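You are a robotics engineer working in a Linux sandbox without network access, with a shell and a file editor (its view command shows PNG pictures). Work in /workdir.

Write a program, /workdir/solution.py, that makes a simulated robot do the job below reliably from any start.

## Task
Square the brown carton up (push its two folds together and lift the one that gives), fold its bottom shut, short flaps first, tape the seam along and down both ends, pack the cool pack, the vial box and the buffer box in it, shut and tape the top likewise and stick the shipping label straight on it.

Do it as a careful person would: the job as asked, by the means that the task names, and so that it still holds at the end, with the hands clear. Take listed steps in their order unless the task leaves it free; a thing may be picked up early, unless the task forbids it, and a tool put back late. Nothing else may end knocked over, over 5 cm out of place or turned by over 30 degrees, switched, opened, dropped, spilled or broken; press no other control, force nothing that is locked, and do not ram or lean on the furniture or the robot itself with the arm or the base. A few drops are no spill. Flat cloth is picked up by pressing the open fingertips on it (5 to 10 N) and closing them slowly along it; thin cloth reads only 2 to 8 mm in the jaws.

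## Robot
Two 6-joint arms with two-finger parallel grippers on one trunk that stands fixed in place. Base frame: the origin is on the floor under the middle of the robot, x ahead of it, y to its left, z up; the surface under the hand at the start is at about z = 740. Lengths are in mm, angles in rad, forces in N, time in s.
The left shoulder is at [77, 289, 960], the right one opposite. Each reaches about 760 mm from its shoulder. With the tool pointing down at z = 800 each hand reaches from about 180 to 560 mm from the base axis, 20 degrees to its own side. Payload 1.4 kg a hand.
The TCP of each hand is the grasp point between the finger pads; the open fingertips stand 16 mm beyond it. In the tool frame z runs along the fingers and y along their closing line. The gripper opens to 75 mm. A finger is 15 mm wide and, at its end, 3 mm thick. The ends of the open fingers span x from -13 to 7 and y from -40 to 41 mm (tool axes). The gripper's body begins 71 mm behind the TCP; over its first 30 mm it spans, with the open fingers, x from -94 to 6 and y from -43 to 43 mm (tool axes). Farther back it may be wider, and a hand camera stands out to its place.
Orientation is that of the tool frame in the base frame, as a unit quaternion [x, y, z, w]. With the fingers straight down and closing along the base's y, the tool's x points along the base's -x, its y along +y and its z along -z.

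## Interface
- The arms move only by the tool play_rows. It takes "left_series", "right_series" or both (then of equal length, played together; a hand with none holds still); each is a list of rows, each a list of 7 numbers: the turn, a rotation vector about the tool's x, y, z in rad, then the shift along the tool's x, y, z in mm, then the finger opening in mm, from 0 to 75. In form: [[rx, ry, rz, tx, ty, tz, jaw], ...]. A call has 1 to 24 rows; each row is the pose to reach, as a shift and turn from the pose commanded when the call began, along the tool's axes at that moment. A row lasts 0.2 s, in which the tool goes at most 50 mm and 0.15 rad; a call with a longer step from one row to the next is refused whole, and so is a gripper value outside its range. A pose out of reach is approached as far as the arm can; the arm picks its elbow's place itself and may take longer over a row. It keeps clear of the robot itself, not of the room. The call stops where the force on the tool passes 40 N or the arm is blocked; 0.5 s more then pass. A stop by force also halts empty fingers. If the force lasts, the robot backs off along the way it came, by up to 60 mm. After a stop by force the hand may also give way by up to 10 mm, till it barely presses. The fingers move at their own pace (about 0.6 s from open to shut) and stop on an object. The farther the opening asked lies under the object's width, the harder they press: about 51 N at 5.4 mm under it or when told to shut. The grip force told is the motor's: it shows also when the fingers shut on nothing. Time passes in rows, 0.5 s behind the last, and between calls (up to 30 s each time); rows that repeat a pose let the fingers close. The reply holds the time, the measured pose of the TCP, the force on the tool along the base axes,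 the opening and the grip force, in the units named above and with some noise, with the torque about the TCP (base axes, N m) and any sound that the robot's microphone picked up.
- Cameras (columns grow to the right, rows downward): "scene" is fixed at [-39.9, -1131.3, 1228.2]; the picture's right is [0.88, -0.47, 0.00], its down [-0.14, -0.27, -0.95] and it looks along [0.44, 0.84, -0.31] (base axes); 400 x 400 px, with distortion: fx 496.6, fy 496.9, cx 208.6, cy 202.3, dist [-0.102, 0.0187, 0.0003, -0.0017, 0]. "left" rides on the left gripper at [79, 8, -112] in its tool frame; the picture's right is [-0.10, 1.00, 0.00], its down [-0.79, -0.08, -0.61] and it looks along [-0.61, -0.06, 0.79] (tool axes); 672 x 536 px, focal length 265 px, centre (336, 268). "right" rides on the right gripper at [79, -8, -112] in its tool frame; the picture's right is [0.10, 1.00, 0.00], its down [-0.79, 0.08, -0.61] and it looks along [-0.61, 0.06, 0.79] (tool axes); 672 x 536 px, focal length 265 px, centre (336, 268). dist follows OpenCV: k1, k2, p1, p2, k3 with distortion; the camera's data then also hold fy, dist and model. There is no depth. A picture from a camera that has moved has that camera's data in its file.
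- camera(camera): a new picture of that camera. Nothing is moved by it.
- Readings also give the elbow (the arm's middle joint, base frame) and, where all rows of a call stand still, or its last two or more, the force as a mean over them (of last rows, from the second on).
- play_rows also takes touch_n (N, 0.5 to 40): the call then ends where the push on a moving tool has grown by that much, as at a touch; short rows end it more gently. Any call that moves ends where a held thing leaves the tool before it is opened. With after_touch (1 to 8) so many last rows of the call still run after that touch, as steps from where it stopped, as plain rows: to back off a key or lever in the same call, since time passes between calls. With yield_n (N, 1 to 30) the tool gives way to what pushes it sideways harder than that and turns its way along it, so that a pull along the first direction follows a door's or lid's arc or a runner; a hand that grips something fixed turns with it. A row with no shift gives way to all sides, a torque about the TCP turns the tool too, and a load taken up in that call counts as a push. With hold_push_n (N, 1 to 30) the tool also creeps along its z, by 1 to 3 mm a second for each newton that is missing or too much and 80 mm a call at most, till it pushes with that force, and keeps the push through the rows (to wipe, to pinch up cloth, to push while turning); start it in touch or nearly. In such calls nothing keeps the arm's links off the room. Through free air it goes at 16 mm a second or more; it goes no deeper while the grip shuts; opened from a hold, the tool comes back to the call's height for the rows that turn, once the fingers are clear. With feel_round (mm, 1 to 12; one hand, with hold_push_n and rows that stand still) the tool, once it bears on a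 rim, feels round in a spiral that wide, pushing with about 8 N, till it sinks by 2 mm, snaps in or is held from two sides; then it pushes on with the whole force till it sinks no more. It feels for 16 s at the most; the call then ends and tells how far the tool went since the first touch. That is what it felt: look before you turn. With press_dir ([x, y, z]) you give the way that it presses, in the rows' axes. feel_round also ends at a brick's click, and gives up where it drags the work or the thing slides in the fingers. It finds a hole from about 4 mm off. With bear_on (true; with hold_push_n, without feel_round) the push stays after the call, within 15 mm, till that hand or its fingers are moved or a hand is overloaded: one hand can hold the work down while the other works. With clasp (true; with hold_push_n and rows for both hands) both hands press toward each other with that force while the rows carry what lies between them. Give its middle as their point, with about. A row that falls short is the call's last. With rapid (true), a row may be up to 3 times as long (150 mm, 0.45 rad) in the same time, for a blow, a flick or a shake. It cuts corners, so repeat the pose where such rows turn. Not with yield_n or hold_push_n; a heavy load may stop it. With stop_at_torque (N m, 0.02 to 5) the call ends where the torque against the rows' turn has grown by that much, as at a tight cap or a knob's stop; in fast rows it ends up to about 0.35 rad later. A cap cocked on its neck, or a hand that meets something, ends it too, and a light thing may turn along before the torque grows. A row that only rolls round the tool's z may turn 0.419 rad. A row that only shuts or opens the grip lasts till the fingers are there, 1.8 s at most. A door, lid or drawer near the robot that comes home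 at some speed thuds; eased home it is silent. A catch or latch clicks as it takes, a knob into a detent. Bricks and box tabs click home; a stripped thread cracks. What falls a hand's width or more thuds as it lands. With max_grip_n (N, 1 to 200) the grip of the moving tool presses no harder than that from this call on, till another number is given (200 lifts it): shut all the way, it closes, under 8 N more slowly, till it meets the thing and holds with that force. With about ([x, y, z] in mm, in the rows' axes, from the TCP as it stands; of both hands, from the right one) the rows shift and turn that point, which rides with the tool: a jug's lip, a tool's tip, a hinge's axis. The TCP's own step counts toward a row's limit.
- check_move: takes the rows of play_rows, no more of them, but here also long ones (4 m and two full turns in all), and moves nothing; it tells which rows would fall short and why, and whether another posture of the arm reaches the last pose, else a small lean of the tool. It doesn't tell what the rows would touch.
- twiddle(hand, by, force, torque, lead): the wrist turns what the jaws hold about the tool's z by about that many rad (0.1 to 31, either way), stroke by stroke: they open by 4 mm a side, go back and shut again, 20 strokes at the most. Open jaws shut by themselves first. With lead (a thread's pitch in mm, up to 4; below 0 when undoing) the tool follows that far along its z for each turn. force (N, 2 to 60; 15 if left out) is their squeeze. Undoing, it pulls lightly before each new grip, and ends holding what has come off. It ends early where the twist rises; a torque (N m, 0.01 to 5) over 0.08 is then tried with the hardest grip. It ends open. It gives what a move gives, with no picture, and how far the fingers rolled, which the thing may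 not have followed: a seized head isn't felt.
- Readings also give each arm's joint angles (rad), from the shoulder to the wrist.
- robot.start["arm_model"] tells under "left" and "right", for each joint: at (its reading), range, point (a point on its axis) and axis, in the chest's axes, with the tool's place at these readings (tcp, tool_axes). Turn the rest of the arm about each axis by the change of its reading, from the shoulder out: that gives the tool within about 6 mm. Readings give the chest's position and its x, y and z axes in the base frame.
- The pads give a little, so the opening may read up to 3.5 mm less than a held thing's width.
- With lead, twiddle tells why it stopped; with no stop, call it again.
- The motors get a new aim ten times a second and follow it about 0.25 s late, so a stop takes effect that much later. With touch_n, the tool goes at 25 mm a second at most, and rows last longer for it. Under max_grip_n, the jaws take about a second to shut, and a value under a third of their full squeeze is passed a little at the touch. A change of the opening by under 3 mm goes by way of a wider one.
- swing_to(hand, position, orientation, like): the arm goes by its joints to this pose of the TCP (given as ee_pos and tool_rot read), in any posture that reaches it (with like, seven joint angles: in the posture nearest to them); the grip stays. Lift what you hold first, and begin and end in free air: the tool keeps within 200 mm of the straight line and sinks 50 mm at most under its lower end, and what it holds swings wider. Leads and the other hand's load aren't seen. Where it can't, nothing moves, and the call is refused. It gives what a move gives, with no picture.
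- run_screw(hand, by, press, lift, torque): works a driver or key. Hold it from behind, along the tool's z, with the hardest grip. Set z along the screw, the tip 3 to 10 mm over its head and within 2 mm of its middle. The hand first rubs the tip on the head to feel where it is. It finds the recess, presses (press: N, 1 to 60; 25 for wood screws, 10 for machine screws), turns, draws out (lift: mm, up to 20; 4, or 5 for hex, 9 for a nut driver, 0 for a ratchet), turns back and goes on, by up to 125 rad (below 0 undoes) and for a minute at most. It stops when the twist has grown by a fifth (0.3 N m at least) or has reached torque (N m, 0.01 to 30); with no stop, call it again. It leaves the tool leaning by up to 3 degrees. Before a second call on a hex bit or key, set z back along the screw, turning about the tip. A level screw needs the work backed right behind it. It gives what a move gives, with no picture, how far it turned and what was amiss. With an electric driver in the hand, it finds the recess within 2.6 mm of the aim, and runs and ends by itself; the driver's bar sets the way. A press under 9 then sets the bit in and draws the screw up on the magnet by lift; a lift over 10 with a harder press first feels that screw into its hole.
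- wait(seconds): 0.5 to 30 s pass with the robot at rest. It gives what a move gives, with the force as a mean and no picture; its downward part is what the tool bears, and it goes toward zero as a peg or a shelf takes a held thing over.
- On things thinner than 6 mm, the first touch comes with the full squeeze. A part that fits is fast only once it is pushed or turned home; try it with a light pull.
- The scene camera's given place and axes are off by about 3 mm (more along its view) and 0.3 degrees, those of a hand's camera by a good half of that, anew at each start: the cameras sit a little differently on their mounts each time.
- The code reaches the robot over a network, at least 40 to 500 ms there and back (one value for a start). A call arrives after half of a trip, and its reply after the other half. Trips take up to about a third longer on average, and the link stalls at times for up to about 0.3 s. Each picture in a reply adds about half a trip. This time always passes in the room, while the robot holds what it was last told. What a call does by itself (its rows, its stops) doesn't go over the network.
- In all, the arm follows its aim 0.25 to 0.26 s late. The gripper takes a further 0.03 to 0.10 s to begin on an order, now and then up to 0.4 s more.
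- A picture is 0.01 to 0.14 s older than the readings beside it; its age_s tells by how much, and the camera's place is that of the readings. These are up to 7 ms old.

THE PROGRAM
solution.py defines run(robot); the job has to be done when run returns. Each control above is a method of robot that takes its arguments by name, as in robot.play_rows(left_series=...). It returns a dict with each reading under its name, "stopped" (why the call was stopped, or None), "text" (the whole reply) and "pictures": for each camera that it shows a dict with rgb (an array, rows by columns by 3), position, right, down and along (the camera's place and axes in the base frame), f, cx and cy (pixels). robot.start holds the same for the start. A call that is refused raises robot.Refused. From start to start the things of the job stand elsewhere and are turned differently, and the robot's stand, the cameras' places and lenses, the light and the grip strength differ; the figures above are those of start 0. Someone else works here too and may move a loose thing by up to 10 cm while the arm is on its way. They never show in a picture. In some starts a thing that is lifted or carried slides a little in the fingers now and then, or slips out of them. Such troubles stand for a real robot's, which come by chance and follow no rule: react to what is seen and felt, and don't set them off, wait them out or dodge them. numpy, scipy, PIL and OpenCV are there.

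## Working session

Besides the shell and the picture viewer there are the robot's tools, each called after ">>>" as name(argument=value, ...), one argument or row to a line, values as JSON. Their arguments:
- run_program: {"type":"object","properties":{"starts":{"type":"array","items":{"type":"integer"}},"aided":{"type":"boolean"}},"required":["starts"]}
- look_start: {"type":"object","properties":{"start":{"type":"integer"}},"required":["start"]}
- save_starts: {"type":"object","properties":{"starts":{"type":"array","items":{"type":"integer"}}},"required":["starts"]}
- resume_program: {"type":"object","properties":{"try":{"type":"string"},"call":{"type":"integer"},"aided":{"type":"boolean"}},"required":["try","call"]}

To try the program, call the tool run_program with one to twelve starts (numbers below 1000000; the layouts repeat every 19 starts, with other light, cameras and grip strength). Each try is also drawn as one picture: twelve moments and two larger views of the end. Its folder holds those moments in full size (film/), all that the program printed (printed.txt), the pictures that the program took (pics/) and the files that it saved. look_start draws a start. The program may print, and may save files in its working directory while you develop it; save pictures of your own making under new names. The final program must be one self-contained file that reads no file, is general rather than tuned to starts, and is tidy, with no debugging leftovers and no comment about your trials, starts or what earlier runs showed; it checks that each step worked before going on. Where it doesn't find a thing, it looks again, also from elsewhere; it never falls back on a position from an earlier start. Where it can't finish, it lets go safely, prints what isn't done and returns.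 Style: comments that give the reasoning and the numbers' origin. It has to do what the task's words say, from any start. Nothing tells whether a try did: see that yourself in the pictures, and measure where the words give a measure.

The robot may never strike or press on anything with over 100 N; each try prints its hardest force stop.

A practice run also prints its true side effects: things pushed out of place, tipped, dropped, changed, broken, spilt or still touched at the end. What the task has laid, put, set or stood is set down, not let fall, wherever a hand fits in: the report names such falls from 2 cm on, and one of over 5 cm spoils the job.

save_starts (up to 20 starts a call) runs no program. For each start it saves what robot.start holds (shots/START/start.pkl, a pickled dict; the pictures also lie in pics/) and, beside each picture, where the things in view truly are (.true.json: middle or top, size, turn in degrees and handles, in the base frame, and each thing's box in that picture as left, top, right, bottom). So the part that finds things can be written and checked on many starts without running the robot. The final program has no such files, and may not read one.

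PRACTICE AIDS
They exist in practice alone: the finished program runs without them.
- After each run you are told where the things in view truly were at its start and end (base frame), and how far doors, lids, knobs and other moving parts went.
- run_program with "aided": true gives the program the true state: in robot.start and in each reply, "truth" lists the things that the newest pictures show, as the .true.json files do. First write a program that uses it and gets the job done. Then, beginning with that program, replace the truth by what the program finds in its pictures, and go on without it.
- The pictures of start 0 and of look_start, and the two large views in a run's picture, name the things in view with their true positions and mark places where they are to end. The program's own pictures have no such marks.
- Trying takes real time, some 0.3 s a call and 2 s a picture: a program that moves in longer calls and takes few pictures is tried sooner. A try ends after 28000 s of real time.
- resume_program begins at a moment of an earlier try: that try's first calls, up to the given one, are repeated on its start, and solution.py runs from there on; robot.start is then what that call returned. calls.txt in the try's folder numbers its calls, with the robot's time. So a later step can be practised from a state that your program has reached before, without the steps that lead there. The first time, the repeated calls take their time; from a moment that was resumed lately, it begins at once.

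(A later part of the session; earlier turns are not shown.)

```bash
cd /workdir && cat src/j_tape.py src/z_job.py
```

```text
# -------------------------------------------------------------------- taping

# Grips on the gun's handle. The wrist reaches the one for taping only once the gun lies turned
# to the left, so the other one carries it to such a station and home again.
CARRY, GRIP = Pose((-76, -18, 28), DOWN), Pose((-38, -18, 28), axes(-Z, X))
GUN_JAW = 60.0
ROLLER_RADIUS = 11.5
WALL = -(LONG + BOARD + ROLLER_RADIUS)      # the roller's middle while it touches the right end wall


def gun_frame(lid, y, z):
    """The gun upright in the seam's plane, leaning 5 degrees to the right, with its roller at y, z of the lid."""
    turn = rx(rad(5)) @ np.column_stack([-Z, -Y, -X])
    return lid @ Pose(vec(0, y, z) - turn @ Gun.ROLLER, turn)


def take_gun(body, *grips):
    """By the first of these grips that is in reach."""
    for _ in range(4):
        gun = body.things[Gun.name]
        grip = max(grips, key=lambda grip: min(body.right.room(gun.frame @ grip), 0.05))
        if isinstance(gun, Gun) and pick(body, Gun.name, body.right, grip, GUN_JAW):
            return
    raise Failed('the tape gun cannot be taken')


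def gauge_gun(body):
    """Measures by its hub how far the gun has slid in the fingers."""
    right, level = body.right, Pose((0, 0, TABLE))
    view, gun = snap_view(body, right), Gun(level)
    view.pose = level @ right.grasp.inv() @ right.errors.mount()
    gun.spread[:4] = 12, 1, 0.01, 8
    if fit(gun, [view], (60, 40, 24, 16, 10, 6, 4)).support > 0.4:
        right.hold(right.thing, right.grasp @ level.inv() @ gun.frame)
    check_hold(right)


def hold_down(body):
    """Lays the left hand's fingers across the seam of the shut carton."""
    left, B = body.left, hinge_frame(body.things['carton'])
    travel(body, {left: left.eased(flap_pose(left, B, 90, 48) + (0, 60, 15))}, 0)
    confirm(body, 'carton', left)
    body.move({left: [flap_pose(left, B, 90, off) for off in (33, 15)]}, 20)
    body.settle(left)
    body.press({left: (FLAP_POINT['left'], [(flap_pose(left, B, 90, off), -force * Z)
                                            for off, force in ((9, 0), (5, 1), (3, 4), (3, 10), (3, 16))])})


def tape_half(body):
    """With the left hand on the lid: rolls tape up the right end wall and along the seam to 30 mm
    beyond its middle, tears it off there and lays the gun down again."""
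    left, right = body.both
    lid, on_lid = body.things['carton'].lid, left.meant
    take_gun(body, GRIP)
    station = right.thing.frame

    def at(y, z):
        return right.carrying(gun_frame(lid, y, z))

    def roll(rows, held=False):
        plans = {right: (right.grasp @ Gun.ROLLER, [(at(y, z), lid.R @ (0, along, up)) for y, z, along, up in rows])}
        if held:    # 24 N on the lid keep the carton from sliding or tipping under the roller's 7.5 N
            plans[left] = FLAP_POINT['left'], [(on_lid, lid.R @ (0, -0.4 * row[2], -24)) for row in rows]
        body.press(plans)

    def on_top(ys):
        return [(y, ROLLER_RADIUS, 1, -8) for y in ys]

    def roller():
        return lid.inv() @ right.pose @ right.grasp @ Gun.ROLLER

    body.move({right: [right.eased(right.meant + 40 * Z), at(-260, 40)]}, 25)
    gauge_gun(body)
    body.move({right: [at(-165, -20), at(WALL - 14, -52)]}, 25)
    body.settle(right, within=2)
    # The tape sticks from about 5 N on. Under 7.5 N the wrist gives so far that a call ending there counts as blocked.
    roll([(WALL - off, -52, force, 0) for off, force in ((8, 0), (2, 0.5), (0, 3), (0, 7), (0, 7.5))]
         + [(WALL, z, 7.5, 1.5) for z in np.linspace(-46, -16, 6)] + [(WALL, -14, force, 1.5) for force in (7, 5, 3.5)], held=True)
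    # The roller cannot climb over the edge under pressure, so it goes round that in the air, against
    # the tape's pull of about 1 N. It lands well on the long flaps, which end 6 mm short of the wall.
    wall = np.clip(roller()[1], WALL - 3, WALL + 8)
    body.heard.clear()
    roll([(wall + y, z, along, 1) for y, z, along in ((0, -12, 3), (-3, -9, 0), (-5, 0, 0), (-5, 10, 0), (-4, 19, 0), (-2, 21, 0))], held=True)
    body.settle(right, within=3, tries=2)
    roll([(wall + y, z, 1, 0.5) for y, z in ((5, 21), (13, 21), (21, 20), (26, 18))], held=True)
    body.settle(right, within=3, tries=1)
    roll([(wall + 26, z, 1, -force) for z, force in ((14, 0), (ROLLER_RADIUS, 1), (ROLLER_RADIUS, 4), (ROLLER_RADIUS, 7))]
         + on_top([wall + 26]), held=True)
    if roller()[2] < -8 or 'snap' in str(body.heard):
        raise Failed('the roller has not come over the edge')
    roll(on_top(np.linspace(wall + 31, -45, 9)))
    body.press({left: (FLAP_POINT['left'], [(on_lid + up * Z, -force * Z) for up, force in ((0, 16), (0, 8), (2, 1), (10, 0), (28, 0))])})
    body.move({left: [left.eased(on_lid + (-18, 90, 62))]})
    roll(on_top(np.linspace(-39, 30, 12)))
    # Lifting the gun and taking it back draws the tape over the blade.
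    roll([(30, z, 0, -force) for z, force in ((ROLLER_RADIUS, 4), (12, 0), (25, 0), (45, 0))])
    body.move({right: [at(-140, 70), at(-260, 60), right.eased(right.carrying(station) + 110 * Z)]}, 25)
    put(body, right, station, GUN_JAW)


def redder(face, views, start, cells):
    """For cells of 24 mm along both sides of a face's middle line: how much redder they are than
    the card beside a 48 mm tape. Bare card in the shade comes too near to the tape's own colour.
    The best view counts, since in another one the gloss may wash the tape out."""
    grid, best = plane(face, (-56, start), (57, start + 24 * cells)), np.zeros((2, cells))
    for view in views:
        colours, seen = view.sample(view.rgb, grid)
        if (face.inv() @ view.pose.p)[2] > 40:
            redness = np.log((colours[..., 0] + 4.0) / (colours[..., 2] + 4.0)).reshape(57, cells, 12)
            for side, half in enumerate((redness[:28], redness[:28:-1])):
                contrast = np.median(half[21:], axis=(0, 2)) - np.median(half[:10], axis=(0, 2))
                best[side] = np.maximum(best[side], contrast * (seen.reshape(57, cells, 12).mean(axis=(0, 2)) > 0.9))
    return best


def tail_shows(end, views):
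    """How clearly tape comes down the wall at the left of one of the carton's ends."""
    return redder(end @ Pose((0, LONG + BOARD, 0), rx(-np.pi / 2)), views, 10, 1).min()


def taped_halves(box, views):
    """For the left and the right half: whether tape lies on both sides of the seam all along it,
    and down the end wall. Tape gives a contrast of 0.4 or more on the lid and 0.16 on a wall; card 0.05."""
    return [redder(lid, views, 4, 4).min() > 0.2 and tail_shows(lid, views) > 0.1
            for lid in (box.lid, box.lid @ Pose(R=rz(np.pi)))]


def measure_taped(body, *guesses):
    """Like measure, for the carton with only its bottom taped. Its outline is the same with the
    ends exchanged, so the tape's tails have to tell which end is which."""
    box, views = measure(body, *guesses)

    def tails(box):
        return sum(tail_shows(box.bottom @ Pose(R=rz(turn)), views) for turn in (0, np.pi))

    if tails(box.end_for_end()) > tails(box) + 0.1:
        measure(body, box.end_for_end())


def in_place(box, place):
    return abs(box.frame.yaw) < rad(7) and np.linalg.norm(box.frame.p - place) < 20


def align(body, place):
    """Brings the carton square to the robot and to its place, if it stands too far off."""
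    for _ in range(4):
        box = body.things['carton']
        if in_place(box, place):
            return
        steer(body, place, -box.frame.yaw, *END_WALLS)
        measure(body, body.things['carton'])
    raise Failed('the carton cannot be brought to its place')


def seal(body, place, packed):
    """Shuts and tapes the upper end. The gun reaches the right end only, so the carton is turned
    round between the halves. Over an empty carton the short flaps are bent so far that they
    stay level; over a packed one they have to be held."""
    bent = False
    for _ in range(12):
        box, views = measure(body, body.things['carton'])
        left, right = taped_halves(box, views)
        if left or right:
            box.x[5:] = SHUT
        long_open = box.x[7:].max() < rad(25)
        if left and right:
            return
        if right and abs(box.frame.yaw) < rad(15) and np.linalg.norm(box.frame.p - place) < 35:
            steer(body, place, rad(120) - box.frame.yaw, *LONG_WALLS)
        elif not in_place(box, place):
            steer(body, place, -box.frame.yaw, *END_WALLS)
        elif left:
            hold_down(body)
            tape_half(body)
        elif long_open and (not bent or box.x[5:7].min() < rad(25)):
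            fold_short_flaps(body, 103 if packed else 152)
            bent = True
        else:
            fold_long_flaps(body, packed and long_open)
            tape_half(body)
    raise Failed('the tape does not hold')


# ------------------------------------------------------------------- the job

def survey(body, plan, again):
    """Looks the table over with both hands, learns the arms' errors from that, and finds the things."""
    body.things = dict(UNSEEN)
    rest(body, body.left)
    views = []
    for arm in (body.right, body.left):
        for pose in survey_poses(body, arm):
            travel(body, {arm: pose}, OPEN)
            views.append(snap_view(body, arm))
        rest(body, arm)
    pairs = match_spots(views)
    if calibrate(body, views, pairs) < 0.2:
        raise Failed('the pictures do not agree')
    for arm in body.both:
        balance(arm, views)
    found = {name: find(name, views) for name in ('carton', Gun.name, 'label', *ITEMS)}
    calibrate(body, views, pairs, [thing for name, thing in found.items() if thing and name not in ITEMS], (3, 2, 1.5, 1, 1, 1))
    for name, thing in found.items():
        if thing is None:
            found[name] = search(body, name, vec(430, 0, TABLE), body.both)
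        elif name in ITEMS:
            fit(thing, nearest(views, thing.frame.p, 5), (5, 4, 3))
    ground = Ground(views, found.values())
    body.things = dict(found, leaflet=find_leaflet(views, pairs) or UNSEEN['leaflet'])
    return Plan(body, ground)


def square_up(body, plan, again):
    if isinstance(body.things['carton'], Flat):
        if again:
            review(body)
            if isinstance(body.things[Gun.name], FallenGun):
                recover_gun(body, plan)
        make_room(body, plan)
        F = body.things['carton'].frame
        stop = push_folds_together(body, F)
        body.things['carton'] = Box(F, 'lying')
        raise_walls(body, F, 1, stop, 15)
    # A small skew goes when the carton is clasped and its flaps are shut; a greater one is bent out.
    for _ in range(3):
        box = body.things['carton']
        box, _ = measure(body, *[box.skewed(rad(skew)) for skew in (0, -25, 25, -55, -85)])
        if abs(box.x[4]) < rad(10):
            return
        if box.x[4] < -rad(78):
            body.things['carton'] = Flat(box.skewed(0).frame)
            raise Failed('the carton has fallen flat again')
        bend_again(body, box)
    raise Failed('the carton does not stay square')


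def tip_till(body, plan, stance, look_again):
    for _ in range(7):
        box = body.things['carton']
        if box.stance == stance:
            return
        goal = Box(plan.places[NEXT_STANCE[box.stance]], NEXT_STANCE[box.stance], box.x[5:] * (box.stance == 'lying'))
        if min(clasp_swing(arm, box, goal)[0] for arm in body.both) < 0.08:
            goal = box.moved(plan.places[box.stance])       # first to where the wrists can make the turn
        clasp(body, goal)
        look_again(body, goal, box)
    raise Failed('the carton cannot be tipped')


def seal_bottom(body, plan, again):
    if again:
        measure(body, body.things['carton'])
        recover_gun(body, plan)
    tip_till(body, plan, 'stilts', measure)
    station_gun(body, plan)
    seal(body, plan.places['stilts'].p, packed=False)


def turn_over(body, plan, again):
    measure_taped(body, body.things['carton'])
    tip_till(body, plan, 'upright', measure_taped)
    align(body, plan.places['upright'].p)


def pack_items(body, plan, again):
    for name in list(BERTHS)[len(plan.packed):]:
        measure(body, body.things['carton'])
        pack(body, plan, name, again)
        plan.packed.append(name)
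        again = False


def seal_top(body, plan, again):
    if again:
        recover_gun(body, plan)
    station_gun(body, plan)
    seal(body, plan.places['upright'].p, packed=True)


def label_carton(body, plan, again):
    frame = stuck_label(body)
    if frame is None:
        if not body.right.pinching:
            align(body, plan.places['upright'].p)
            peel(body)
        stick(body)
        frame = stuck_label(body)
    if frame:
        smooth(body, frame)
        frame = stuck_label(body)
    if frame is None or abs(wrap(frame.yaw - body.things['carton'].frame.yaw, np.pi / 2)) > rad(8):
        raise Failed('the label does not lie straight on the lid')


def return_gun(body, plan, again):
    if body.right.pinching:
        unpeel(body)
    if again:
        recover_gun(body, plan)
    for _ in range(3):
        gun = refind(body, Gun.name, look_round(body, body.things[Gun.name].frame.p, 300, [body.right]), [body.right])
        if max(gun.frame.gap(plan.home or gun.frame) / vec(20, rad(10))) < 1:
            return
        if body.right.room(gun.frame @ CARRY) < 0.05:
            station_gun(body, plan)
        take_gun(body, CARRY)
        put(body, body.right, plan.home, GUN_JAW)
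    raise Failed('the tape gun is not back in its place')


STEPS = [('squaring the carton up', square_up), ('shutting and taping its bottom', seal_bottom),
         ('turning it over', turn_over), ('packing the three items', pack_items),
         ('shutting and taping its top', seal_top), ('sticking the label on', label_carton)]


def attempt(body, step, plan):
    """Tries a step till it has failed three times, getting the hands clear in between. A thing
    that someone has moved counts less. Returns whether it worked, and its result."""
    troubles = 0
    while troubles < 3:
        try:
            return True, step(body, plan, troubles > 0)
        except (Failed, body.robot.Refused) as why:
            print('Trouble:', why)
            troubles += 0.4 if isinstance(why, Moved) else 1
        get_clear(body)
    return False, None


def get_clear(body):
    for _ in range(3):
        try:
            return let_go(body)
        except (Failed, body.robot.Refused) as why:
            print('Trouble in getting clear:', why)


def run(robot):
    body = Body(robot)
    left_over = [name for name, _ in STEPS]
    surveyed, plan = attempt(body, survey, None)
    if surveyed:
        for name, step in STEPS:
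            if not attempt(body, step, plan)[0]:
                break
            left_over.remove(name)
        if not attempt(body, return_gun, plan)[0]:
            left_over.append('putting the tape gun back')
    get_clear(body)
    print('Not done: ' + '; '.join(left_over) if left_over else 'The carton is packed, taped and labelled.')
```

```bash
cd /workdir && cat src/a_motion.py
```

```text
import copy
import functools
import itertools
import re

import cv2
import numpy as np
from scipy import linalg, ndimage, sparse
from scipy.spatial.distance import cdist
from scipy.spatial.transform import Rotation

# ------------------------------------------------------------------ geometry

TABLE = 740.0
X, Y, Z = np.eye(3)
SIDE = {'left': 1.0, 'right': -1.0}
OTHER = {'left': 'right', 'right': 'left'}


class Failed(Exception):
    """A step did not work and cannot be mended where it stands."""


class Moved(Failed):
    """A thing is no longer where it was measured."""


def vec(*values):
    return np.array(values, float)


def unit(v):
    v = np.asarray(v, float)
    return v / (np.sqrt((v * v).sum(axis=-1, keepdims=True)) + 1e-12)


def cross(a, b):
    """Like np.cross, but quicker on few vectors."""
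    a, b = np.asarray(a, float).T, np.asarray(b, float).T
    return np.array([a[1] * b[2] - a[2] * b[1], a[2] * b[0] - a[0] * b[2], a[0] * b[1] - a[1] * b[0]]).T


def rx(a):
    c, s = np.cos(a), np.sin(a)
    return np.array([[1, 0, 0], [0, c, -s], [0, s, c]])


def ry(a):
    c, s = np.cos(a), np.sin(a)
    return np.array([[c, 0, s], [0, 1, 0], [-s, 0, c]])


def rz(a):
    c, s = np.cos(a), np.sin(a)
    return np.array([[c, -s, 0], [s, c, 0], [0, 0, 1]])


def rot(v):
    return cv2.Rodrigues(np.asarray(v, float))[0]


def rotvec(R):
    return Rotation.from_matrix(R).as_rotvec()


def wrap(a, period=2 * np.pi):
    return (a + period / 2) % period - period / 2


rad, deg = np.radians, np.degrees


class Pose:
    """A rigid frame: origin p, axes in the columns of R."""

    def __init__(self, p=(0, 0, 0), R=np.eye(3)):
        self.p, self.R = np.array(p, float), np.array(R, float)

    def __matmul__(self, other):
        if isinstance(other, Pose):
            return Pose(self.p + self.R @ other.p, self.R @ other.R)
        return self.p + np.asarray(other, float) @ self.R.T

    def __add__(self, shift):
        return Pose(self.p + shift, self.R)

    def __sub__(self, shift):
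        return Pose(self.p - shift, self.R)

    def inv(self):
        return Pose(-self.R.T @ self.p, self.R.T)

    def turned(self, turn, about):
        Q = rot(turn)
        return Pose(about + Q @ (self.p - about), Q @ self.R)

    def toward(self, other, t):
        return Pose(self.p + t * (other.p - self.p), rot(t * rotvec(other.R @ self.R.T)) @ self.R)

    def gap(self, other):
        return np.linalg.norm(self.p - other.p), np.linalg.norm(rotvec(other.R @ self.R.T))

    @property
    def yaw(self):
        return np.arctan2(self.R[1, 0], self.R[0, 0])


def axes(z, x):
    """Tool axes with the fingers along z and the camera's side as near to x as can be."""
    z = unit(z)
    y = unit(cross(z, x))
    return np.column_stack([cross(y, z), y, z])


DOWN = axes(-Z, -X)
TIP = vec(-3, 0, 16)    # the middle of the fingers' ends in the tool frame


def pointing(frame, place, turn, point=TIP):
    """The tool pose with the axes `turn` that has its `point` at a place; both are given in a frame."""
    return frame @ Pose(np.asarray(place, float) - turn @ point, turn)


def leaning(left=0.0, back=0.0):
    """Fingers down and the camera toward the robot, with the wrist leaned by so many degrees."""
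    return ry(-rad(back)) @ rx(-rad(left)) @ DOWN


def outward(side, lean):
    """Fingers down and the camera to one side, with the wrist leaned that way."""
    return rx(-side * rad(lean)) @ axes(-Z, side * Y)

# ---------------------------------------------------------------- kinematics
# Link lengths and joint ranges are those of robot.start["arm_model"] with all joints turned
# back to zero. Its third joint is fixed and left out here.

Q_LOW = vec(-2.583, -1.535, 0.035, -1.535, 0.035, -2.059)
Q_HIGH = vec(3.019, 2.059, 3.054, 1.535, 3.106, 2.059)
WRIST_TO_TCP = vec(44, 0, 166.3)


def arm_base(hand):
    return vec(60, 300 * SIDE[hand], 960)


def chain(hand, q):
    """Shoulder, elbow, wrist pitch joint and wrist centre, and the pose of the TCP."""
    s = SIDE[hand]
    R = rz(-s * q[0])
    points = [arm_base(hand) + 20 * R[:, 0]]
    for angle, link in zip(q[1:4], ((0, 0, 264), (-60, 0, 245), (0, 0, 74))):
        R = R @ ry(angle)
        points.append(points[-1] + R @ link)
    R = R @ rx(-s * q[4]) @ ry(q[5]) @ rx(s * np.pi / 2)
    return points, Pose(points[-1] + R @ WRIST_TO_TCP, R)


def forward(hand, q):
    return chain(hand, q)[1]


def inverse(hand, pose):
    """Joint angles in the elbow-up posture, or None where the pose is too far away."""
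    s = SIDE[hand]
    w = pose.p - pose.R @ WRIST_TO_TCP - arm_base(hand)
    yaw = np.arctan2(w[1], w[0])
    M = rz(-yaw) @ pose.R @ rx(-s * np.pi / 2)
    pitch = np.arctan2(-s * M[0, 1], -s * M[2, 1])
    x, z = np.hypot(w[0], w[1]) - 20 - 74 * np.sin(pitch), w[2] - 74 * np.cos(pitch)
    upper, fore = 264.0, np.hypot(60, 245)
    c = (x * x + z * z - upper ** 2 - fore ** 2) / (2 * upper * fore)
    if abs(c) > 1:
        return None
    bend = np.arccos(c)
    shoulder = np.arctan2(x, z) - np.arctan2(fore * np.sin(bend), upper + fore * c)
    elbow = bend + np.arctan2(60, 245)
    return vec(-s * yaw, shoulder, elbow, wrap(pitch - shoulder - elbow),
               np.arccos(np.clip(M[1, 1], -1, 1)), np.arctan2(-s * M[1, 0], s * M[1, 2]))


def joint_room(q):
    """How far (rad) the posture is from a joint's limit or from the stretched elbow. That is straight
    at 0.24 rad, and within 0.25 rad of it the joints' friction reads as enough force to stop the arm."""
    if q is None:
        return -1.0
    return min((q - Q_LOW).min(), (Q_HIGH - q).min(), (q[2] - 0.52) / 1.2)


def joint_lines(hand, q):
    """The joints' axes, a point on each, and the pose of the TCP."""
    s = SIDE[hand]
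    points, tcp = chain(hand, q)
    plane = rz(-s * q[0])
    return (np.array([-s * Z] + [plane[:, 1]] * 3 + [-s * (plane @ ry(q[1:4].sum()))[:, 0], -s * tcp.R[:, 2]]),
            np.array([arm_base(hand)] + points + [points[3]]), tcp)


def load_torque(hand, q, point, force):
    """Joint torques (N m) that a force (N) at a point of the tool frame makes."""
    directions, origins, tcp = joint_lines(hand, q)
    return cross(directions, tcp @ point - origins) @ force / 1000


def gravity_torque(hand, q):
    """Rough joint torques from the arm's own weight; the calibration fits their scale."""
    directions, origins, tcp = joint_lines(hand, q)
    kilograms = vec(0, 1.2, 1.0, 0.45, 0.4, 0.7)    # of the link beyond each joint
    centres = np.vstack([origins[0], (origins[1:3] + origins[2:4]) / 2, origins[4], origins[4] + 30 * tcp.R[:, 2], tcp @ (-40, 0, -85)])
    levers = np.triu(np.tile(kilograms, (6, 1)))
    return -9.81 * cross(directions, levers @ centres - levers.sum(axis=1)[:, None] * origins)[:, 2] / 1000


# Where a hand camera sits in its tool frame (the task's figures, to one more digit).
def camera_mount(hand):
    s = SIDE[hand]
    u, _, v = np.linalg.svd([[-0.0975 * s, -0.787, -0.6093], [0.9952, -0.077 * s, -0.0597 * s],
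                             [0, -0.6122, 0.7907]])
    return Pose((79.2, 7.6 * s, -112.5), u @ v)


MOUNT = {hand: camera_mount(hand) for hand in SIDE}


class ArmErrors:
    """How the true arm differs from its readings, in mm and mrad: the turn and shift of the
    camera on its mount and of the arm's foot, and for each joint an offset, a sag for each
    N m of weight, and a play toward the last motion and toward the weight."""

    def __init__(self, hand):
        self.hand, self.x = hand, np.zeros(36)

    def foot(self):
        return (Pose() + self.x[9:12]).turned(self.x[6:9] / 1000, arm_base(self.hand) + self.x[9:12])

    def slack(self, weight, lean):
        offset, sag, play, droop = self.x[12:].reshape(4, 6)
        return (offset + sag * weight + play * lean + droop * np.tanh(weight / 0.1)) / 1000

    def tool(self, q, lean, weight):
        return self.foot() @ forward(self.hand, q + self.slack(weight, lean))

    def mount(self):
        nominal = MOUNT[self.hand]
        return Pose(nominal.p + self.x[3:6], rot(self.x[:3] / 1000) @ nominal.R)


# -------------------------------------------------------------------- motion

# Each joint comes to rest about this far (rad) short of its aim, from friction.
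FRICTION = vec(4.0, 12.0, 12.0, 8.0, 7.5, 6.5) / 1000
# The joints' stiffness (N m / rad), from the force readings against the lag behind the aim.
# The force readings themselves are too rough, so forces are made by aiming beyond the contact.
STIFFNESS = vec(80, 75, 80, 17, 13, 12)
OPEN = 75.0


class Arm:
    def __init__(self, hand, reply):
        self.hand, self.side, self.errors = hand, SIDE[hand], ArmErrors(hand)
        self.read(reply)
        self.aim = self.q.copy()        # joints of the commanded pose
        self.goal = self.q.copy()       # joints that the arm is meant to have
        self.lean = np.zeros(6)         # -1..1: the side on which each joint's friction is taken up
        self.friction = FRICTION.copy()
        self.adrift = True              # whether the commanded pose is unknown
        self.trim = np.zeros(6)         # extra aim that took up the last of the way to this place
        self.push = np.zeros(6)         # extra aim with which the tool presses
        self.jaw = float(np.clip(self.width, 0, OPEN))
        self.white = np.ones(3)         # the bare table's colour in this hand's camera
        self.pinching = False           # whether the label hangs from the fingers
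        self.hold()

    def hold(self, thing=None, frame=None):
        """Notes what the hand holds, with its frame in the tool frame; or that it is empty."""
        self.thing, self.grasp = thing, frame
        self.held = placed(frame, thing.balls()) if thing else np.zeros((0, 4))

    def read(self, reply):
        self.q = np.delete(np.array(reply[f'{self.hand}_joint angles'], float), 2)
        self.width = float(reply[f'{self.hand}_width'])

    def burden(self, q):
        """The joint torques from what the hand holds."""
        if not self.thing:
            return np.zeros(6)
        return load_torque(self.hand, q, self.grasp @ self.thing.balance, -self.thing.weight * Z)

    def weight(self, q):
        return gravity_torque(self.hand, q) + self.burden(q)

    def tool(self, q, lean=0.0):
        return self.errors.tool(q, lean, self.weight(q))

    def joints(self, pose):
        """The readings at which the tool truly has this pose."""
        q = inverse(self.hand, self.errors.foot().inv() @ pose)
        return None if q is None else q - self.errors.slack(self.weight(q), 0.0)

    def reach(self, pose):
        q = self.joints(pose)
        if q is None or (q < Q_LOW).any() or (q > Q_HIGH).any():
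            raise Failed(f'the {self.hand} arm does not reach {np.round(pose.p)}')
        return q

    @property
    def pose(self):
        return self.tool(self.q, self.lean)

    @property
    def meant(self):
        return self.tool(self.goal)

    @property
    def busy(self):
        return bool(self.thing) or self.pinching or self.push.any()

    def room(self, pose):
        """How far (rad) a pose is within reach; 150 mm to the robot's body count as 1 rad."""
        q = self.joints(pose)
        return -1.0 if q is None else min(joint_room(q), trunk_gap(self.hand, q) / 150)

    def eased(self, pose, room=0.08):
        """The pose, with the wrist leaned toward the shoulder, or away from it, as far as reaching it needs."""
        axis = unit(cross(pose.p - arm_base(self.hand), Z))
        for lean in rad(sorted(range(-40, 61, 4), key=lambda lean: abs(lean - 1))):
            leaned = pose.turned(axis * lean, pose.p)
            if self.room(leaned) > room:
                return leaned
        return pose

    def carrying(self, frame):
        """The tool pose that puts the held thing at this frame."""
        return frame @ self.grasp.inv()

    def effort(self, q, force, at):
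        """The extra aim with which the tool's point `at` exerts a force (N) without giving way."""
        return load_torque(self.hand, q, at, np.asarray(force, float)) / STIFFNESS

    def line(self, poses, step=30.0, turn=0.11):
        """Joint rows that take the tool straight from pose to pose."""
        rows, last = [], self.meant
        for pose in poses:
            far, angle = last.gap(pose)
            n = max(1, int(np.ceil(max(far / step, angle / turn) - 1e-6)))
            rows += [self.reach(last.toward(pose, t)) for t in np.arange(1, n + 1) / n]
            last = pose
        return rows


class Body:
    """Both arms, moved in true coordinates."""

    def __init__(self, robot):
        self.robot = robot
        self.arms = {hand: Arm(hand, robot.start) for hand in SIDE}
        self.both = self.left, self.right = tuple(self.arms.values())
        self.things = {}                # what stands on the table, by name
        self.heard = []                 # the sounds since the list was last cleared

    def take(self, reply):
        for arm in self.both:
            arm.read(reply)
        if reply.get('heard'):
            self.heard.append(str(reply['heard']))
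        return reply

    def anchor(self, *arms):
        """The commanded poses are not among the readings, so command the present ones anew."""
        for arm in arms:
            pose, arm.adrift = forward(arm.hand, arm.q), False
            try:
                self.take(self.robot.swing_to(
                    hand=arm.hand, position=pose.p.tolist(), like=np.insert(arm.q, 2, 0).tolist(),
                    orientation=Rotation.from_matrix(pose.R).as_quat().tolist()))
            except self.robot.Refused:
                arm.adrift = True       # too near the robot's own parts: try again before the next move
            arm.aim = inverse(arm.hand, pose)
            arm.goal, arm.lean, arm.trim, arm.push = arm.aim.copy(), np.zeros(6), np.zeros(6), np.zeros(6)

    def play(self, paths, jaws=None, pushes=None, **options):
        """Plays joint rows ({arm: rows}) together. jaws gives an arm's opening and pushes its
        effort, as one value or one for each row. Raises Failed if the robot stops."""
        self.anchor(*[arm for arm in paths if arm.adrift])
        count = max(len(rows) for rows in paths.values())

        def per_row(values, dims):
            values = np.array(values, float)
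            values = values[None] if values.ndim < dims else values
            at = np.linspace(0, len(values) - 1, count) if len(values) > 1 else np.zeros(count)
            low = np.floor(at).astype(int)
            part = (at - low).reshape((-1,) + (1,) * (dims - 1))
            return values[low] * (1 - part) + values[np.minimum(low + 1, len(values) - 1)] * part

        plans = {}
        for arm, rows in paths.items():
            lean, last, plan = arm.lean, arm.goal, [np.r_[arm.aim, arm.goal, arm.lean, arm.push, arm.jaw]]
            for goal, push, jaw in zip(per_row(rows, 2), per_row((pushes or {}).get(arm, arm.push), 2),
                                       per_row((jaws or {}).get(arm, arm.jaw), 1)):
                lean = np.clip(lean + (goal - last) / 0.002, -1, 1)
                aim = goal + arm.friction * lean + arm.trim + push - arm.burden(goal) / STIFFNESS
                plan.append(np.r_[np.clip(aim, Q_LOW + 0.002, Q_HIGH - 0.002), goal, lean, push, jaw])
                last = goal
            plans[arm] = np.array(plan)

        # Split any row that would pass the limits of 50 mm and 0.15 rad.
        steps = {arm: [] for arm in plans}
        for i in range(count):
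            gaps = [forward(arm.hand, plan[i, :6]).gap(forward(arm.hand, plan[i + 1, :6]))
                    for arm, plan in plans.items()]
            n = int(np.max(np.array(gaps) / (46, 0.138))) + 1
            for arm, plan in plans.items():
                part = np.linspace(plan[i], plan[i + 1], n + 1)[1:]
                part[:, 24] = plan[i + 1, 24]
                steps[arm] += list(part)

        # Near the stretched elbow the hand takes half a second longer to come to rest.
        if any(row[2] < 0.8 for rows in steps.values() for row in rows[-4:]):
            steps = {arm: rows + rows[-1:] * 3 for arm, rows in steps.items()}

        total = len(next(iter(steps.values())))
        for part in np.array_split(np.arange(total), -(-total // 24)):
            series = {}
            for arm in plans:
                start = forward(arm.hand, arm.aim).inv()
                rows = [(start @ forward(arm.hand, steps[arm][i][:6]), steps[arm][i][24]) for i in part]
                series[arm.hand + '_series'] = [[*map(float, rotvec(pose.R)), *map(float, pose.p), float(jaw)]
                                                for pose, jaw in rows]
            reply = self.take(self.robot.play_rows(**series, **options))
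            for arm in plans:
                last = steps[arm][part[-1]]
                arm.aim, arm.goal, arm.lean, arm.push = last[:24].reshape(4, 6).copy()
                arm.jaw = last[24]
            # A row that falls short by a hair or by a slight turn alone does no harm.
            why = reply['stopped'] or any(float(mm) > 2 or float(turn) > 0.1 for mm, turn in re.findall(
                r'short by ([\d.]+) mm and ([\d.]+) rad', reply['text'])) and 'out of reach'
            if why:
                self.anchor(*self.both)
                raise Failed(f'the move was stopped: {why}')

    def move(self, ways, step=30.0, jaws=None):
        """Takes hands straight through poses ({arm: poses}), pressing on nothing."""
        self.play({arm: arm.line(poses, step) for arm, poses in ways.items()}, jaws, {arm: np.zeros(6) for arm in ways})

    def fingers(self, arm, jaw, rows=3, **options):
        self.play({arm: [arm.goal] * rows}, {arm: jaw}, **options)

    def wait(self, seconds):
        self.take(self.robot.wait(seconds=seconds))

    def settle(self, *arms, within=1.2, tries=3):
        """In free air: take up what friction and load have left of the way to the goal."""
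        for _ in range(tries):
            off = [arm for arm in arms if max(arm.pose.gap(arm.meant) / vec(within, within / 120)) > 1]
            if not off:
                return
            turned = {}
            for arm in off:
                miss = (arm.goal - arm.q) * (np.abs(arm.goal - arm.q) > 0.0015)
                turned[arm] = miss * arm.lean < -0.001
                arm.lean = np.where(miss, np.sign(miss), arm.lean)
                # No more than friction and weight can explain, in case the hand is not free after all.
                arm.trim = np.clip(arm.trim + miss, -0.04, 0.04)
            self.play({arm: [arm.goal] * 2 for arm in off})
            for arm in off:     # a joint that has turned back is now off by twice the error in its friction
                friction = np.clip(arm.friction + 0.4 * turned[arm] * (arm.goal - arm.q) * arm.lean, FRICTION / 4, 2 * FRICTION)
                arm.trim, arm.friction = arm.trim + (arm.friction - friction) * arm.lean, friction
        if any(arm.pose.gap(arm.meant)[0] > 12 for arm in arms):
            self.anchor(*arms)
            raise Failed('a hand does not get to its place')

    def press(self, plans, jaws=None):
        """Takes hands through poses while they exert forces. plans gives for each arm a point of
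        its tool and a list of (pose, force), one for each row."""
        paths = {arm: [arm.reach(pose) for pose, _ in rows] for arm, (_, rows) in plans.items()}
        self.play(paths, jaws, {arm: [arm.effort(q, force, point) for q, (_, force) in zip(paths[arm], rows)]
                                for arm, (point, rows) in plans.items()})

    def follow(self, plans, extra):
        """Like press, but every three rows it adds half of the level force that the lag shows
        to be missing, up to 4 N. `extra` keeps that force for each arm."""
        for first in range(0, len(next(iter(plans.values()))[1]), 3):
            self.press({arm: (point, [(pose, force + extra[arm]) for pose, force in rows[first:first + 3]])
                        for arm, (point, rows) in plans.items()})
            for arm, (point, _) in plans.items():
                torques = np.array([load_torque(arm.hand, arm.q, point, way) for way in (X, Y)])
                lag = (arm.meant @ point - arm.pose @ point)[:2]
                force = extra[arm] + 0.5 * np.r_[np.linalg.solve(1000 * (torques / STIFFNESS) @ torques.T, lag), 0]
                extra[arm] = force * min(1, 4 / (np.linalg.norm(force) + 1e-9))
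```

```bash
cd /workdir && cat src/h_handling.py src/m_plan.py
```

```text
# ------------------------------------------------------ picking and putting

def free_arms(body, arm):
    """This arm, and the other one unless that holds or presses on something."""
    other = body.arms[OTHER[arm.hand]]
    return [arm] + [other] * (not other.busy)


def pick(body, name, arm, grip, jaw=OPEN, force=200):
    """Lifts a thing by a grip (the tool's pose in its frame), after a last look from above it.
    Returns False, with the hand clear, if the thing is no longer where the grip was planned."""
    planned = body.things[name]
    travel(body, {arm: arm.eased(planned.frame @ grip + 100 * Z)}, jaw)
    thing = refind(body, name, [snap_view(body, arm)], free_arms(body, arm))
    if max(thing.frame.gap(planned.frame) / vec(15, 0.2)) > 1 or thing.width != planned.width:
        return False
    pose = thing.frame @ grip
    body.move({arm: [arm.eased(pose + 50 * Z, 0.03)]}, jaws={arm: jaw})
    body.settle(arm)
    there = stays(body, name, arm)
    if there:
        body.move({arm: [pose]}, 12)
        there = arm.pose.p[2] < pose.p[2] + 14
    if there:
        body.settle(arm, tries=2)
        body.fingers(arm, 0, 5, max_grip_n=force)
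    if not there or abs(arm.width - thing.width) > 6:
        body.fingers(arm, jaw, max_grip_n=200)
        body.move({arm: [arm.eased(pose + 100 * Z)]})
        return False
    # The fingers have centred the thing between them.
    grasp = arm.pose.inv() @ thing.frame
    arm.hold(body.things.pop(name), grasp + Y * (grip.inv().p[1] - grasp.p[1]))
    body.move({arm: [pose + 3 * Z, arm.eased(pose + 24 * Z, 0.03)]}, 7)
    body.move({arm: [arm.eased(pose + 70 * Z)]}, 20)
    check_hold(arm)
    return True


def check_hold(arm):
    if arm.width < arm.thing.width - 8:
        raise Failed(f'the {arm.thing.name} has slipped out')


def put(body, arm, frame, jaw=OPEN):
    """Sets the held thing down at a frame on the table and draws the hand back and up."""
    pose = arm.carrying(frame)
    travel(body, {arm: arm.eased(pose + 70 * Z)})
    body.move({arm: [arm.eased(pose + 25 * Z, 0.03)]}, 20)
    body.settle(arm, within=2, tries=2)
    body.move({arm: [pose - Z]}, 6)
    check_hold(arm)
    body.things[arm.thing.name] = arm.thing.moved(frame)
    arm.hold()
    body.fingers(arm, 0, 2)     # the table takes the weight over before the fingers open
    body.fingers(arm, jaw, 4, max_grip_n=200)
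    out = pose - 50 * pose.R[:, 2]
    body.move({arm: [arm.eased(out, 0.03), arm.eased(out + 50 * Z)]})


def slide_rows(poses, way, press, pull):
    """Rows that bring fingertips down on something, draw it along and come up again."""
    first, last, down = poses[0], poses[-1], -press * Z
    return ([(first + up * Z, share * down) for up, share in ((6, 0), (1, 0.2), (0, 0.6), (0, 1), (0, 1))]
            + [(pose, down + pull * way) for pose in poses[1:] + [last] * 2]
            + [(last + up * Z, share * down) for up, share in ((0, 1), (0, 0.4), (12, 0), (30, 0))])


def slide(body, name, ways, press, pull, jaw):
    """Draws a thing along under the fingertips ({arm: poses}). They hold on card about twice as
    well as that does on the table."""
    travel(body, {arm: arm.eased(poses[0] + 60 * Z) for arm, poses in ways.items()}, jaw)
    confirm(body, name, *ways)
    body.move({arm: [poses[0] + 14 * Z] for arm, poses in ways.items()}, 15)
    body.settle(*ways)
    body.press({arm: (TIP, slide_rows(poses, unit(poses[-1].p - poses[0].p), press, pull)) for arm, poses in ways.items()})
    body.move({arm: [arm.eased(poses[-1] + 70 * Z)] for arm, poses in ways.items()})


def back_off(body, arm):
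    """Lets up any pressure and draws a hand back along its fingers and up, as far as it gets."""
    for way in (-25 * arm.meant.R[:, 2] + 10 * Z, 50 * Z, 50 * Z):
        try:
            body.move({arm: [arm.eased(arm.meant + way)]}, 15)
        except Failed:
            pass


def let_go(body):
    """After a failure: gets both hands clear and empty. A thing still held goes back where it
    was taken from, and one that has slipped out is looked for."""
    for arm in body.both:
        if clearance(body, arm, arm.goal) < 25 or arm.push.any():
            back_off(body, arm)
    for arm in body.both:
        thing = arm.thing
        if thing and arm.width > thing.width - 8:
            put(body, arm, thing.frame)
        elif thing:
            under = arm.pose @ arm.grasp
            arm.hold()
            body.things[thing.name] = thing.moved(Pose((*under.p[:2], TABLE), rz(under.yaw)))
            body.fingers(arm, OPEN, max_grip_n=200)
    rest(body, *body.both)


# ------------------------------------------------------------- making room

# Where the carton's middle is in each stance. Both arms reach all their poses best at these
# places, and still do with them shifted by up to 20 mm.
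PLACES = {stance: Pose((x, y, TABLE)) for stance, (x, y) in
          {'lying': (378, -10), 'stilts': (388, 0), 'lying shut': (398, 10), 'upright': (373, 20)}.items()}


def filled(frame, half_x, half_y, heights=(5,)):
    points = np.vstack([plane(frame + up * Z, (-half_x, -half_y), (half_x + 1, half_y + 1), 18).reshape(-1, 3) for up in heights]
                       + [Block(frame, (-half_x, -half_y, heights[0]), (half_x, half_y, heights[-1])).balls()[:, :3]])
    return np.c_[points, np.zeros(len(points))]


def low(parts):
    """Of sets of balls, those that things on the table may meet."""
    balls = np.vstack(parts)
    return balls[balls[:, 2] - balls[:, 3] < TABLE + 110]


def squaring_zone(body, F):
    """Balls that fill the room which the walls and the hands sweep in squaring up."""
    box = Box(F, 'lying')
    hands = [(stop_pose(F, 1, shift=shift), 0) for shift in ((0, 0, 0), (0, 25, 8), (0, 80, 50))]
    hands += [(poke_pose(F, (3, -285, 1)), 0), (raise_pose(F, 1, 15, 22), 50)]
    hands += [(clasp_pose(arm, box, box, 0, 25), OPEN) for arm in body.both]
    return low([placed(pose, hand_balls(jaw)) for pose, jaw in hands]
               + [filled(F @ Pose((0, -SHORT, 0)), 127, 187), filled(F @ Pose((0, -60, 0)), 127, 175, (40, 75)),
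                  filled(F @ Pose((0, LEFT_FOLD, 0), rx(rad(30))) @ Pose((0, SHORT, 0)), 127, SHORT)])


def work_zone(body):
    """Likewise for the carton, the hands and the gun in tipping, turning and taping."""
    boxes = [Box(frame, stance) for stance, frame in PLACES.items()]
    hands = [clasp_pose(arm, box, goal, share, gap) for arm in body.both for box, goal in zip(boxes, boxes[1:])
             for share, gap in ((0, 25), (0.25, 0), (0.5, 0), (0.75, 0), (1, 25))]
    return low([placed(pose, hand_balls(OPEN)) for pose in hands]
               + [placed(gun_frame(boxes[3].lid, y, z), Gun(Pose()).balls()) for y, z in ((-139, -52), (-165, -20))]
               + [filled(PLACES[stance] @ Pose(R=rz(yaw)), SHORT + BOARD, LONG + BOARD, (5, 70))
                  for stance in ('stilts', 'upright') for yaw in rad(np.arange(0, 180, 20))]
               + [filled(PLACES['lying shut'] - 40 * X, 95, LONG + BOARD, (5, 70))])


class Plan:
    """The places for the work, as near to the best ones as the feeder, the leaflet and the
    table's edge allow, and the room that it takes up."""

    def __init__(self, body, ground):
        self.ground, fixed = ground, [body.things['label'], body.things['leaflet']]

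        def freedom(zone, near_side):
            return min(gap_to(fixed, zone), ground.gap(near_side[None]), 14)

        zone = work_zone(body)
        shift = max((vec(x, y, 0) for x in range(-20, 21, 5) for y in range(-20, 21, 5)), key=lambda shift: freedom(
            zone + np.r_[shift, 0], PLACES['stilts'].p + shift - SHORT * X) - 0.2 * np.linalg.norm(shift))
        self.places = {stance: frame + shift for stance, frame in PLACES.items()}
        best = self.places['lying']
        local = placed(best.inv(), squaring_zone(body, best))

        def merit(F):
            room = min(*map(body.right.room, (poke_pose(F, (3, -280, 1)), raise_pose(F, 1, 15, 22), raise_pose(F, 1, WALL_PEAK))),
                       *map(body.left.room, (stop_pose(F, 1), stop_pose(F, 1, 30, (0, 130, 140)))))
            return freedom(placed(F, local), F @ (-55, 0, 0)) + 100 * min(room, 0.15) - np.dot(F.gap(best), (0.04, 12))

        F = max((Pose(best.p + (x, y, 0), rz(rad(yaw))) for x in range(-75, 16, 15) for y in range(-30, 61, 10)
                 for yaw in range(-15, 11, 5)), key=merit)
        self.places['flat'] = F @ Pose((0, -SHORT, 0))
        self.zone = np.vstack([zone + np.r_[shift, 0], placed(F, local)])
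        self.carton = Box(self.places['upright'], 'upright')
        self.home = self.station = None     # of the gun
        self.parked, self.packed = [], []   # the names of items, for each time that this was done


def drag_way(body, plan):
    """Stops for the flat carton's middle on the way to its place that keep it off the things
    that stay; the least gap to these; and balls that fill the room that it sweeps."""
    start, goal = body.things['carton'].middle, plan.places['flat']
    fixed, rim = others(body, 'carton', *ITEMS), Block(Pose(), (-127, -187, 0), (127, 187, 12)).balls()
    allowed = [min(10, thing.gap(placed(start, rim)) - 1) for thing in fixed]

    def frames(way):
        return [a.toward(b, t) for a, b in zip([start] + way, way) for t in np.linspace(0, 1, int(max(a.gap(b) / vec(15, 0.08))) + 2)]

    def spare(way):
        swept = np.vstack([placed(frame, rim) for frame in frames(way)])
        return min(0, min(thing.gap(swept) - gap for thing, gap in zip(fixed, allowed)))

    ways = [[goal]] + [[Pose(start.toward(goal, share).p + (x, y, 0), start.toward(goal, turn).R), goal]
                       for x, y in sorted(itertools.product((0, -25, 25, -50), (0, 40, 80)), key=np.linalg.norm)
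                       for share, turn in ((1, 0), (0.5, 0), (0, 0), (0.5, 1), (1, 0.5))]
    way = ways[0] if spare(ways[0]) == 0 else max(ways, key=spare)
    return way, spare(way), np.vstack([filled(frame, 127, 187) for frame in frames(way)[::2] + [goal]])


def at_packing(body, plan, name):
    """What will stand about when it is this item's turn to be packed."""
    return others(body, 'carton', *list(BERTHS)[:list(BERTHS).index(name) + 1]) + [plan.carton]


def parking(body, plan, name, keep_out, margin, arm, grip):
    """A frame for an item outside some room, from which it can be packed later; or None."""
    item, things = body.things[name], others(body, name)
    ground, spots = plan.ground, plane(Pose((0, 0, TABLE)), (190, -560), (590, 560), 12).reshape(-1, 3)
    spots = spots[np.hypot(*(spots - arm_base(arm.hand))[:, :2].T) < 530]
    room = np.minimum(2 * ground.room, ground.room_among(keep_out, item.size[2] + 10))
    options = []
    for turn in map(rz, rad((0, 45, 90, 135))):
        balls = placed(Pose(R=turn), item.balls()) + np.c_[spots, np.zeros(len(spots))][:, None]
        # Between two items there has to be room for a finger as well.
        gaps = np.min([ground.gaps(balls, room)] + [thing.gaps(balls.reshape(-1, 4)).reshape(len(spots), -1) - 12 * isinstance(thing, Item)
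                                                    for thing in things], axis=(0, 2))
        for spot, gap in zip(spots[gaps > margin], gaps[gaps > margin]):
            for frame in (Pose(spot, turn), Pose(spot, turn @ rz(np.pi))):
                reach = arm.room(frame @ grip + 10 * Z)
                if reach > 0.15:
                    options.append((min(gap, 22) + 30 * min(reach, 0.4) - 0.01 * np.linalg.norm(spot - item.frame.p), frame))
    for _, frame in sorted(options, key=lambda option: -option[0]):
        if (hand_gap(things, frame @ grip, item_jaw(item)) > 6 and item.moved(frame).gap(keep_out) > margin
                and item_grips(body, item.moved(frame), at_packing(body, plan, name))):
            return frame
    return None


def park(body, plan, name, keep_out, margin):
    """Takes an item out of some room by a margin (mm). Returns whether it did anything."""
    item = body.things[name]
    for arm, grip in item_grips(body, item, others(body, name), (0, 15, -15, 30, -30))[:4]:
        frame = parking(body, plan, name, keep_out, margin, arm, grip)
        if frame:
            if pick(body, name, arm, grip, item_jaw(item), ITEM_FORCE):
                put(body, arm, frame, item_jaw(item))
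                plan.parked.append(name)
            return True
    return False


def pack(body, plan, name, astray):
    """Brings an item into the carton. One that is astray may have fallen into it already."""
    arm, place = body.left, plan.carton.frame.p
    for _ in range(7):
        if astray:
            if seen_inside(body, name, arm):
                body.things.pop(name, None)
                return
            body.things[name] = search(body, name, body.things[name].frame.p if name in body.things else place, body.both, 3)
        item, astray = body.things[name], False
        grips = item_grips(body, item, others(body, name))
        if grips:
            (arm, grip), place = grips[0], item.frame.p
            rest(body, body.arms[OTHER[arm.hand]])
            astray = pick(body, name, arm, grip, item_jaw(item), ITEM_FORCE)
            if astray:
                lay_in(body, arm)
        elif not haul(body, plan.ground, name) and not park(body, plan, name, filled(plan.carton.frame, SHORT, LONG), 6):
            break
    raise Failed(f'the {name} cannot be taken')


def gun_station(body, plan, gun):
    """A free place for the gun from which the right hand takes it for taping."""
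    right = body.right
    things, rim = others(body, Gun.name), gun.balls()
    keep_out = np.vstack([plan.zone] + [placed(pose, hand_balls(26)) for pose in peel_way(body)[0][:4]])

    def merit(frame):
        balls, poses = placed(frame, rim), [frame @ grip for grip in (CARRY, GRIP)]
        room = min(right.room(pose + up * Z) for pose in poses for up in (0, 70))
        if room < 0.1:
            return -1000
        gap = min(gap_to(things, balls), gun.moved(frame).gap(keep_out), plan.ground.gap(balls) + 10,
                  *(hand_gap(things, pose, GUN_JAW) for pose in poses))
        return min(gap, 25) + 60 * min(room, 0.3) - 0.02 * np.linalg.norm(frame @ Gun.HUB - (420, -410, TABLE)) - 5 * abs(frame.yaw - rad(70))

    frame = max((Pose(vec(x, y, TABLE) - rz(yaw) @ Gun.HUB * (1, 1, 0), rz(yaw)) for x in range(300, 481, 20)
                 for y in range(-560, -359, 25) for yaw in rad((55, 70, 85, 100))), key=merit)
    if merit(frame) < 0:
        raise Failed('there is no room for the tape gun')
    return frame


def roll_gun(body, plan):
    """Takes a fallen gun by its handle and sets it down at a free place, rolled a quarter turn
    toward its side. The table keeps the hand 22 degrees short of that; the gun sinks the rest."""
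    right, gun, things = body.right, body.things[Gun.name], others(body, Gun.name)
    turn = {'roll': rx(-rad(22)), 'roller': rx(rad(22)), 'hub': FallenGun.TURNS['roll'] @ rx(-rad(22))}[gun.rests_on]
    rolled = gun.touching(turn) @ gun.lie.inv()
    footprint, roll = np.vstack([Gun(Pose()).balls(), placed(rolled, gun.balls())]), Block(Pose(), *gun.bounds()[0])

    def free(pose, room=0.08):
        return (min(right.room(pose), right.room(pose + 25 * Z)) > room
                and gap_to([TABLE_TOP, *things], arm_balls(right, right.joints(pose), GUN_JAW)[4:]) > 1)

    def merit(place):
        balls = placed(place, footprint)
        return min(gap_to(things, balls), plan.ground.gap(balls) + 5, 30) - 0.03 * np.linalg.norm(place.p - (400, -430, TABLE))

    # The nearer the grip is to the roll, the less the gun's weight twists it; but the side plate begins at -45 mm.
    grips = [Pose(gun.lie @ (x, -18, 29), ry(rad(lean)) @ axes(-Z, side * X))
             for x, side in ((-64, 1), (-82, 1), (-86, -1), (-102, 1), (-102, -1)) for lean in (0, -12, -25, 12)]
    grips = [grip for grip in grips if roll.gap(placed(grip, hand_balls(GUN_JAW))) > 3]
    rolling = [grip for grip in grips if TABLE_TOP.gap(placed(gun.frame @ rolled @ grip, hand_balls(GUN_JAW))) > 1]
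    places = sorted((Pose((x, y, TABLE), rz(rad(yaw))) for x in range(240, 561, 40) for y in range(-580, -259, 40)
                     for yaw in range(0, 360, 20)), key=merit, reverse=True)
    places = list(itertools.takewhile(lambda place: merit(place) > 3, places))
    # Where no grip for rolling is in reach, the gun is first turned so that one is.
    for change, now, then in ((rolled, rolling, (CARRY, GRIP)), (Pose(), grips, rolling)):
        for place, grip in itertools.product(places, [grip for grip in now if free(gun.frame @ grip)]):
            if free(place @ change @ grip) and any(free(place @ later, 0.2) for later in then):
                if pick(body, Gun.name, right, grip, GUN_JAW):
                    put(body, right, place @ change, GUN_JAW)
                    body.things[Gun.name] = gun.moved(place)
                return
    raise Failed('the tape gun has fallen where it cannot be picked up')


def recover_gun(body, plan):
    """Looks for the gun from afar, in case it has slipped, and gets it to lie on its side."""
    for _ in range(6):
        for _ in range(2):      # the second time with the cameras aimed right at it
            gun = body.things[Gun.name] = search(body, Gun.name, body.things[Gun.name].frame.p, [body.right])
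        if isinstance(gun, Gun):
            return
        roll_gun(body, plan)
    raise Failed('the tape gun does not lie on its side')


def station_gun(body, plan):
    """Carries the gun to its station unless it lies there. Its home is where it is first taken from."""
    if plan.station is None or max(body.things[Gun.name].frame.gap(plan.station) / vec(25, 0.2)) > 1:
        try:
            take_gun(body, CARRY, GRIP)
        finally:
            plan.home = plan.home or body.right.thing and body.right.thing.frame
        station = gun_station(body, plan, body.right.thing)
        put(body, body.right, station, GUN_JAW)
        plan.station = station


def review(body):
    """Looks the table over and measures the loose things anew."""
    views = [view for y in (260, -40, -380) for view in look_round(body, vec(420, y, TABLE), 330, body.both)]
    for name in ('carton', Gun.name, 'label', *ITEMS):
        refind(body, name, nearest(views, body.things[name].frame.p, 4), body.both)


def packable(body, plan, name):
    item, things = body.things[name], at_packing(body, plan, name)
    return bool(item_grips(body, item, things)) or haul_way(body, plan.ground, item, things) is not None


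def clear_one(body, plan, keep_out, for_packing):
    """Moves one item that lies in some room or, with for_packing, could not be packed from where
    it lies. Returns whether it did. An item with nowhere to go stays, and may get nudged."""
    names = [name for name in ITEMS if plan.parked.count(name) < 3 and (
        body.things[name].gap(keep_out) < 4 - 7 * (name in plan.parked) or for_packing and not packable(body, plan, name))]
    both = np.vstack([keep_out, plan.zone])
    return (any(park(body, plan, name, both, 6) for name in names)
            or any(haul(body, plan.ground, name) for name in names if not item_grips(body, body.things[name], others(body, name)))
            or any(park(body, plan, name, room, 1) for room in (both, keep_out) for name in names))


def make_room(body, plan):
    """Slides the flat carton to its place and puts everything else out of the work's way."""
    reviewed = False
    for _ in range(30):
        flat = body.things['carton']
        if max(flat.middle.gap(plan.places['flat']) / vec(13, rad(6))) > 1:
            way, spare, swept = drag_way(body, plan)
            if spare < -6 and plan.station is None:
                station_gun(body, plan)
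            elif not clear_one(body, plan, swept, False):
                drag(body, way[0])
                refind(body, 'carton', look_round(body, body.things['carton'].middle.p, 330, body.both), body.both)
        elif plan.station is None:
            station_gun(body, plan)
        elif not clear_one(body, plan, plan.zone, True):
            if reviewed:
                return
            review(body)
            reviewed = True
    raise Failed('the table cannot be cleared')
```

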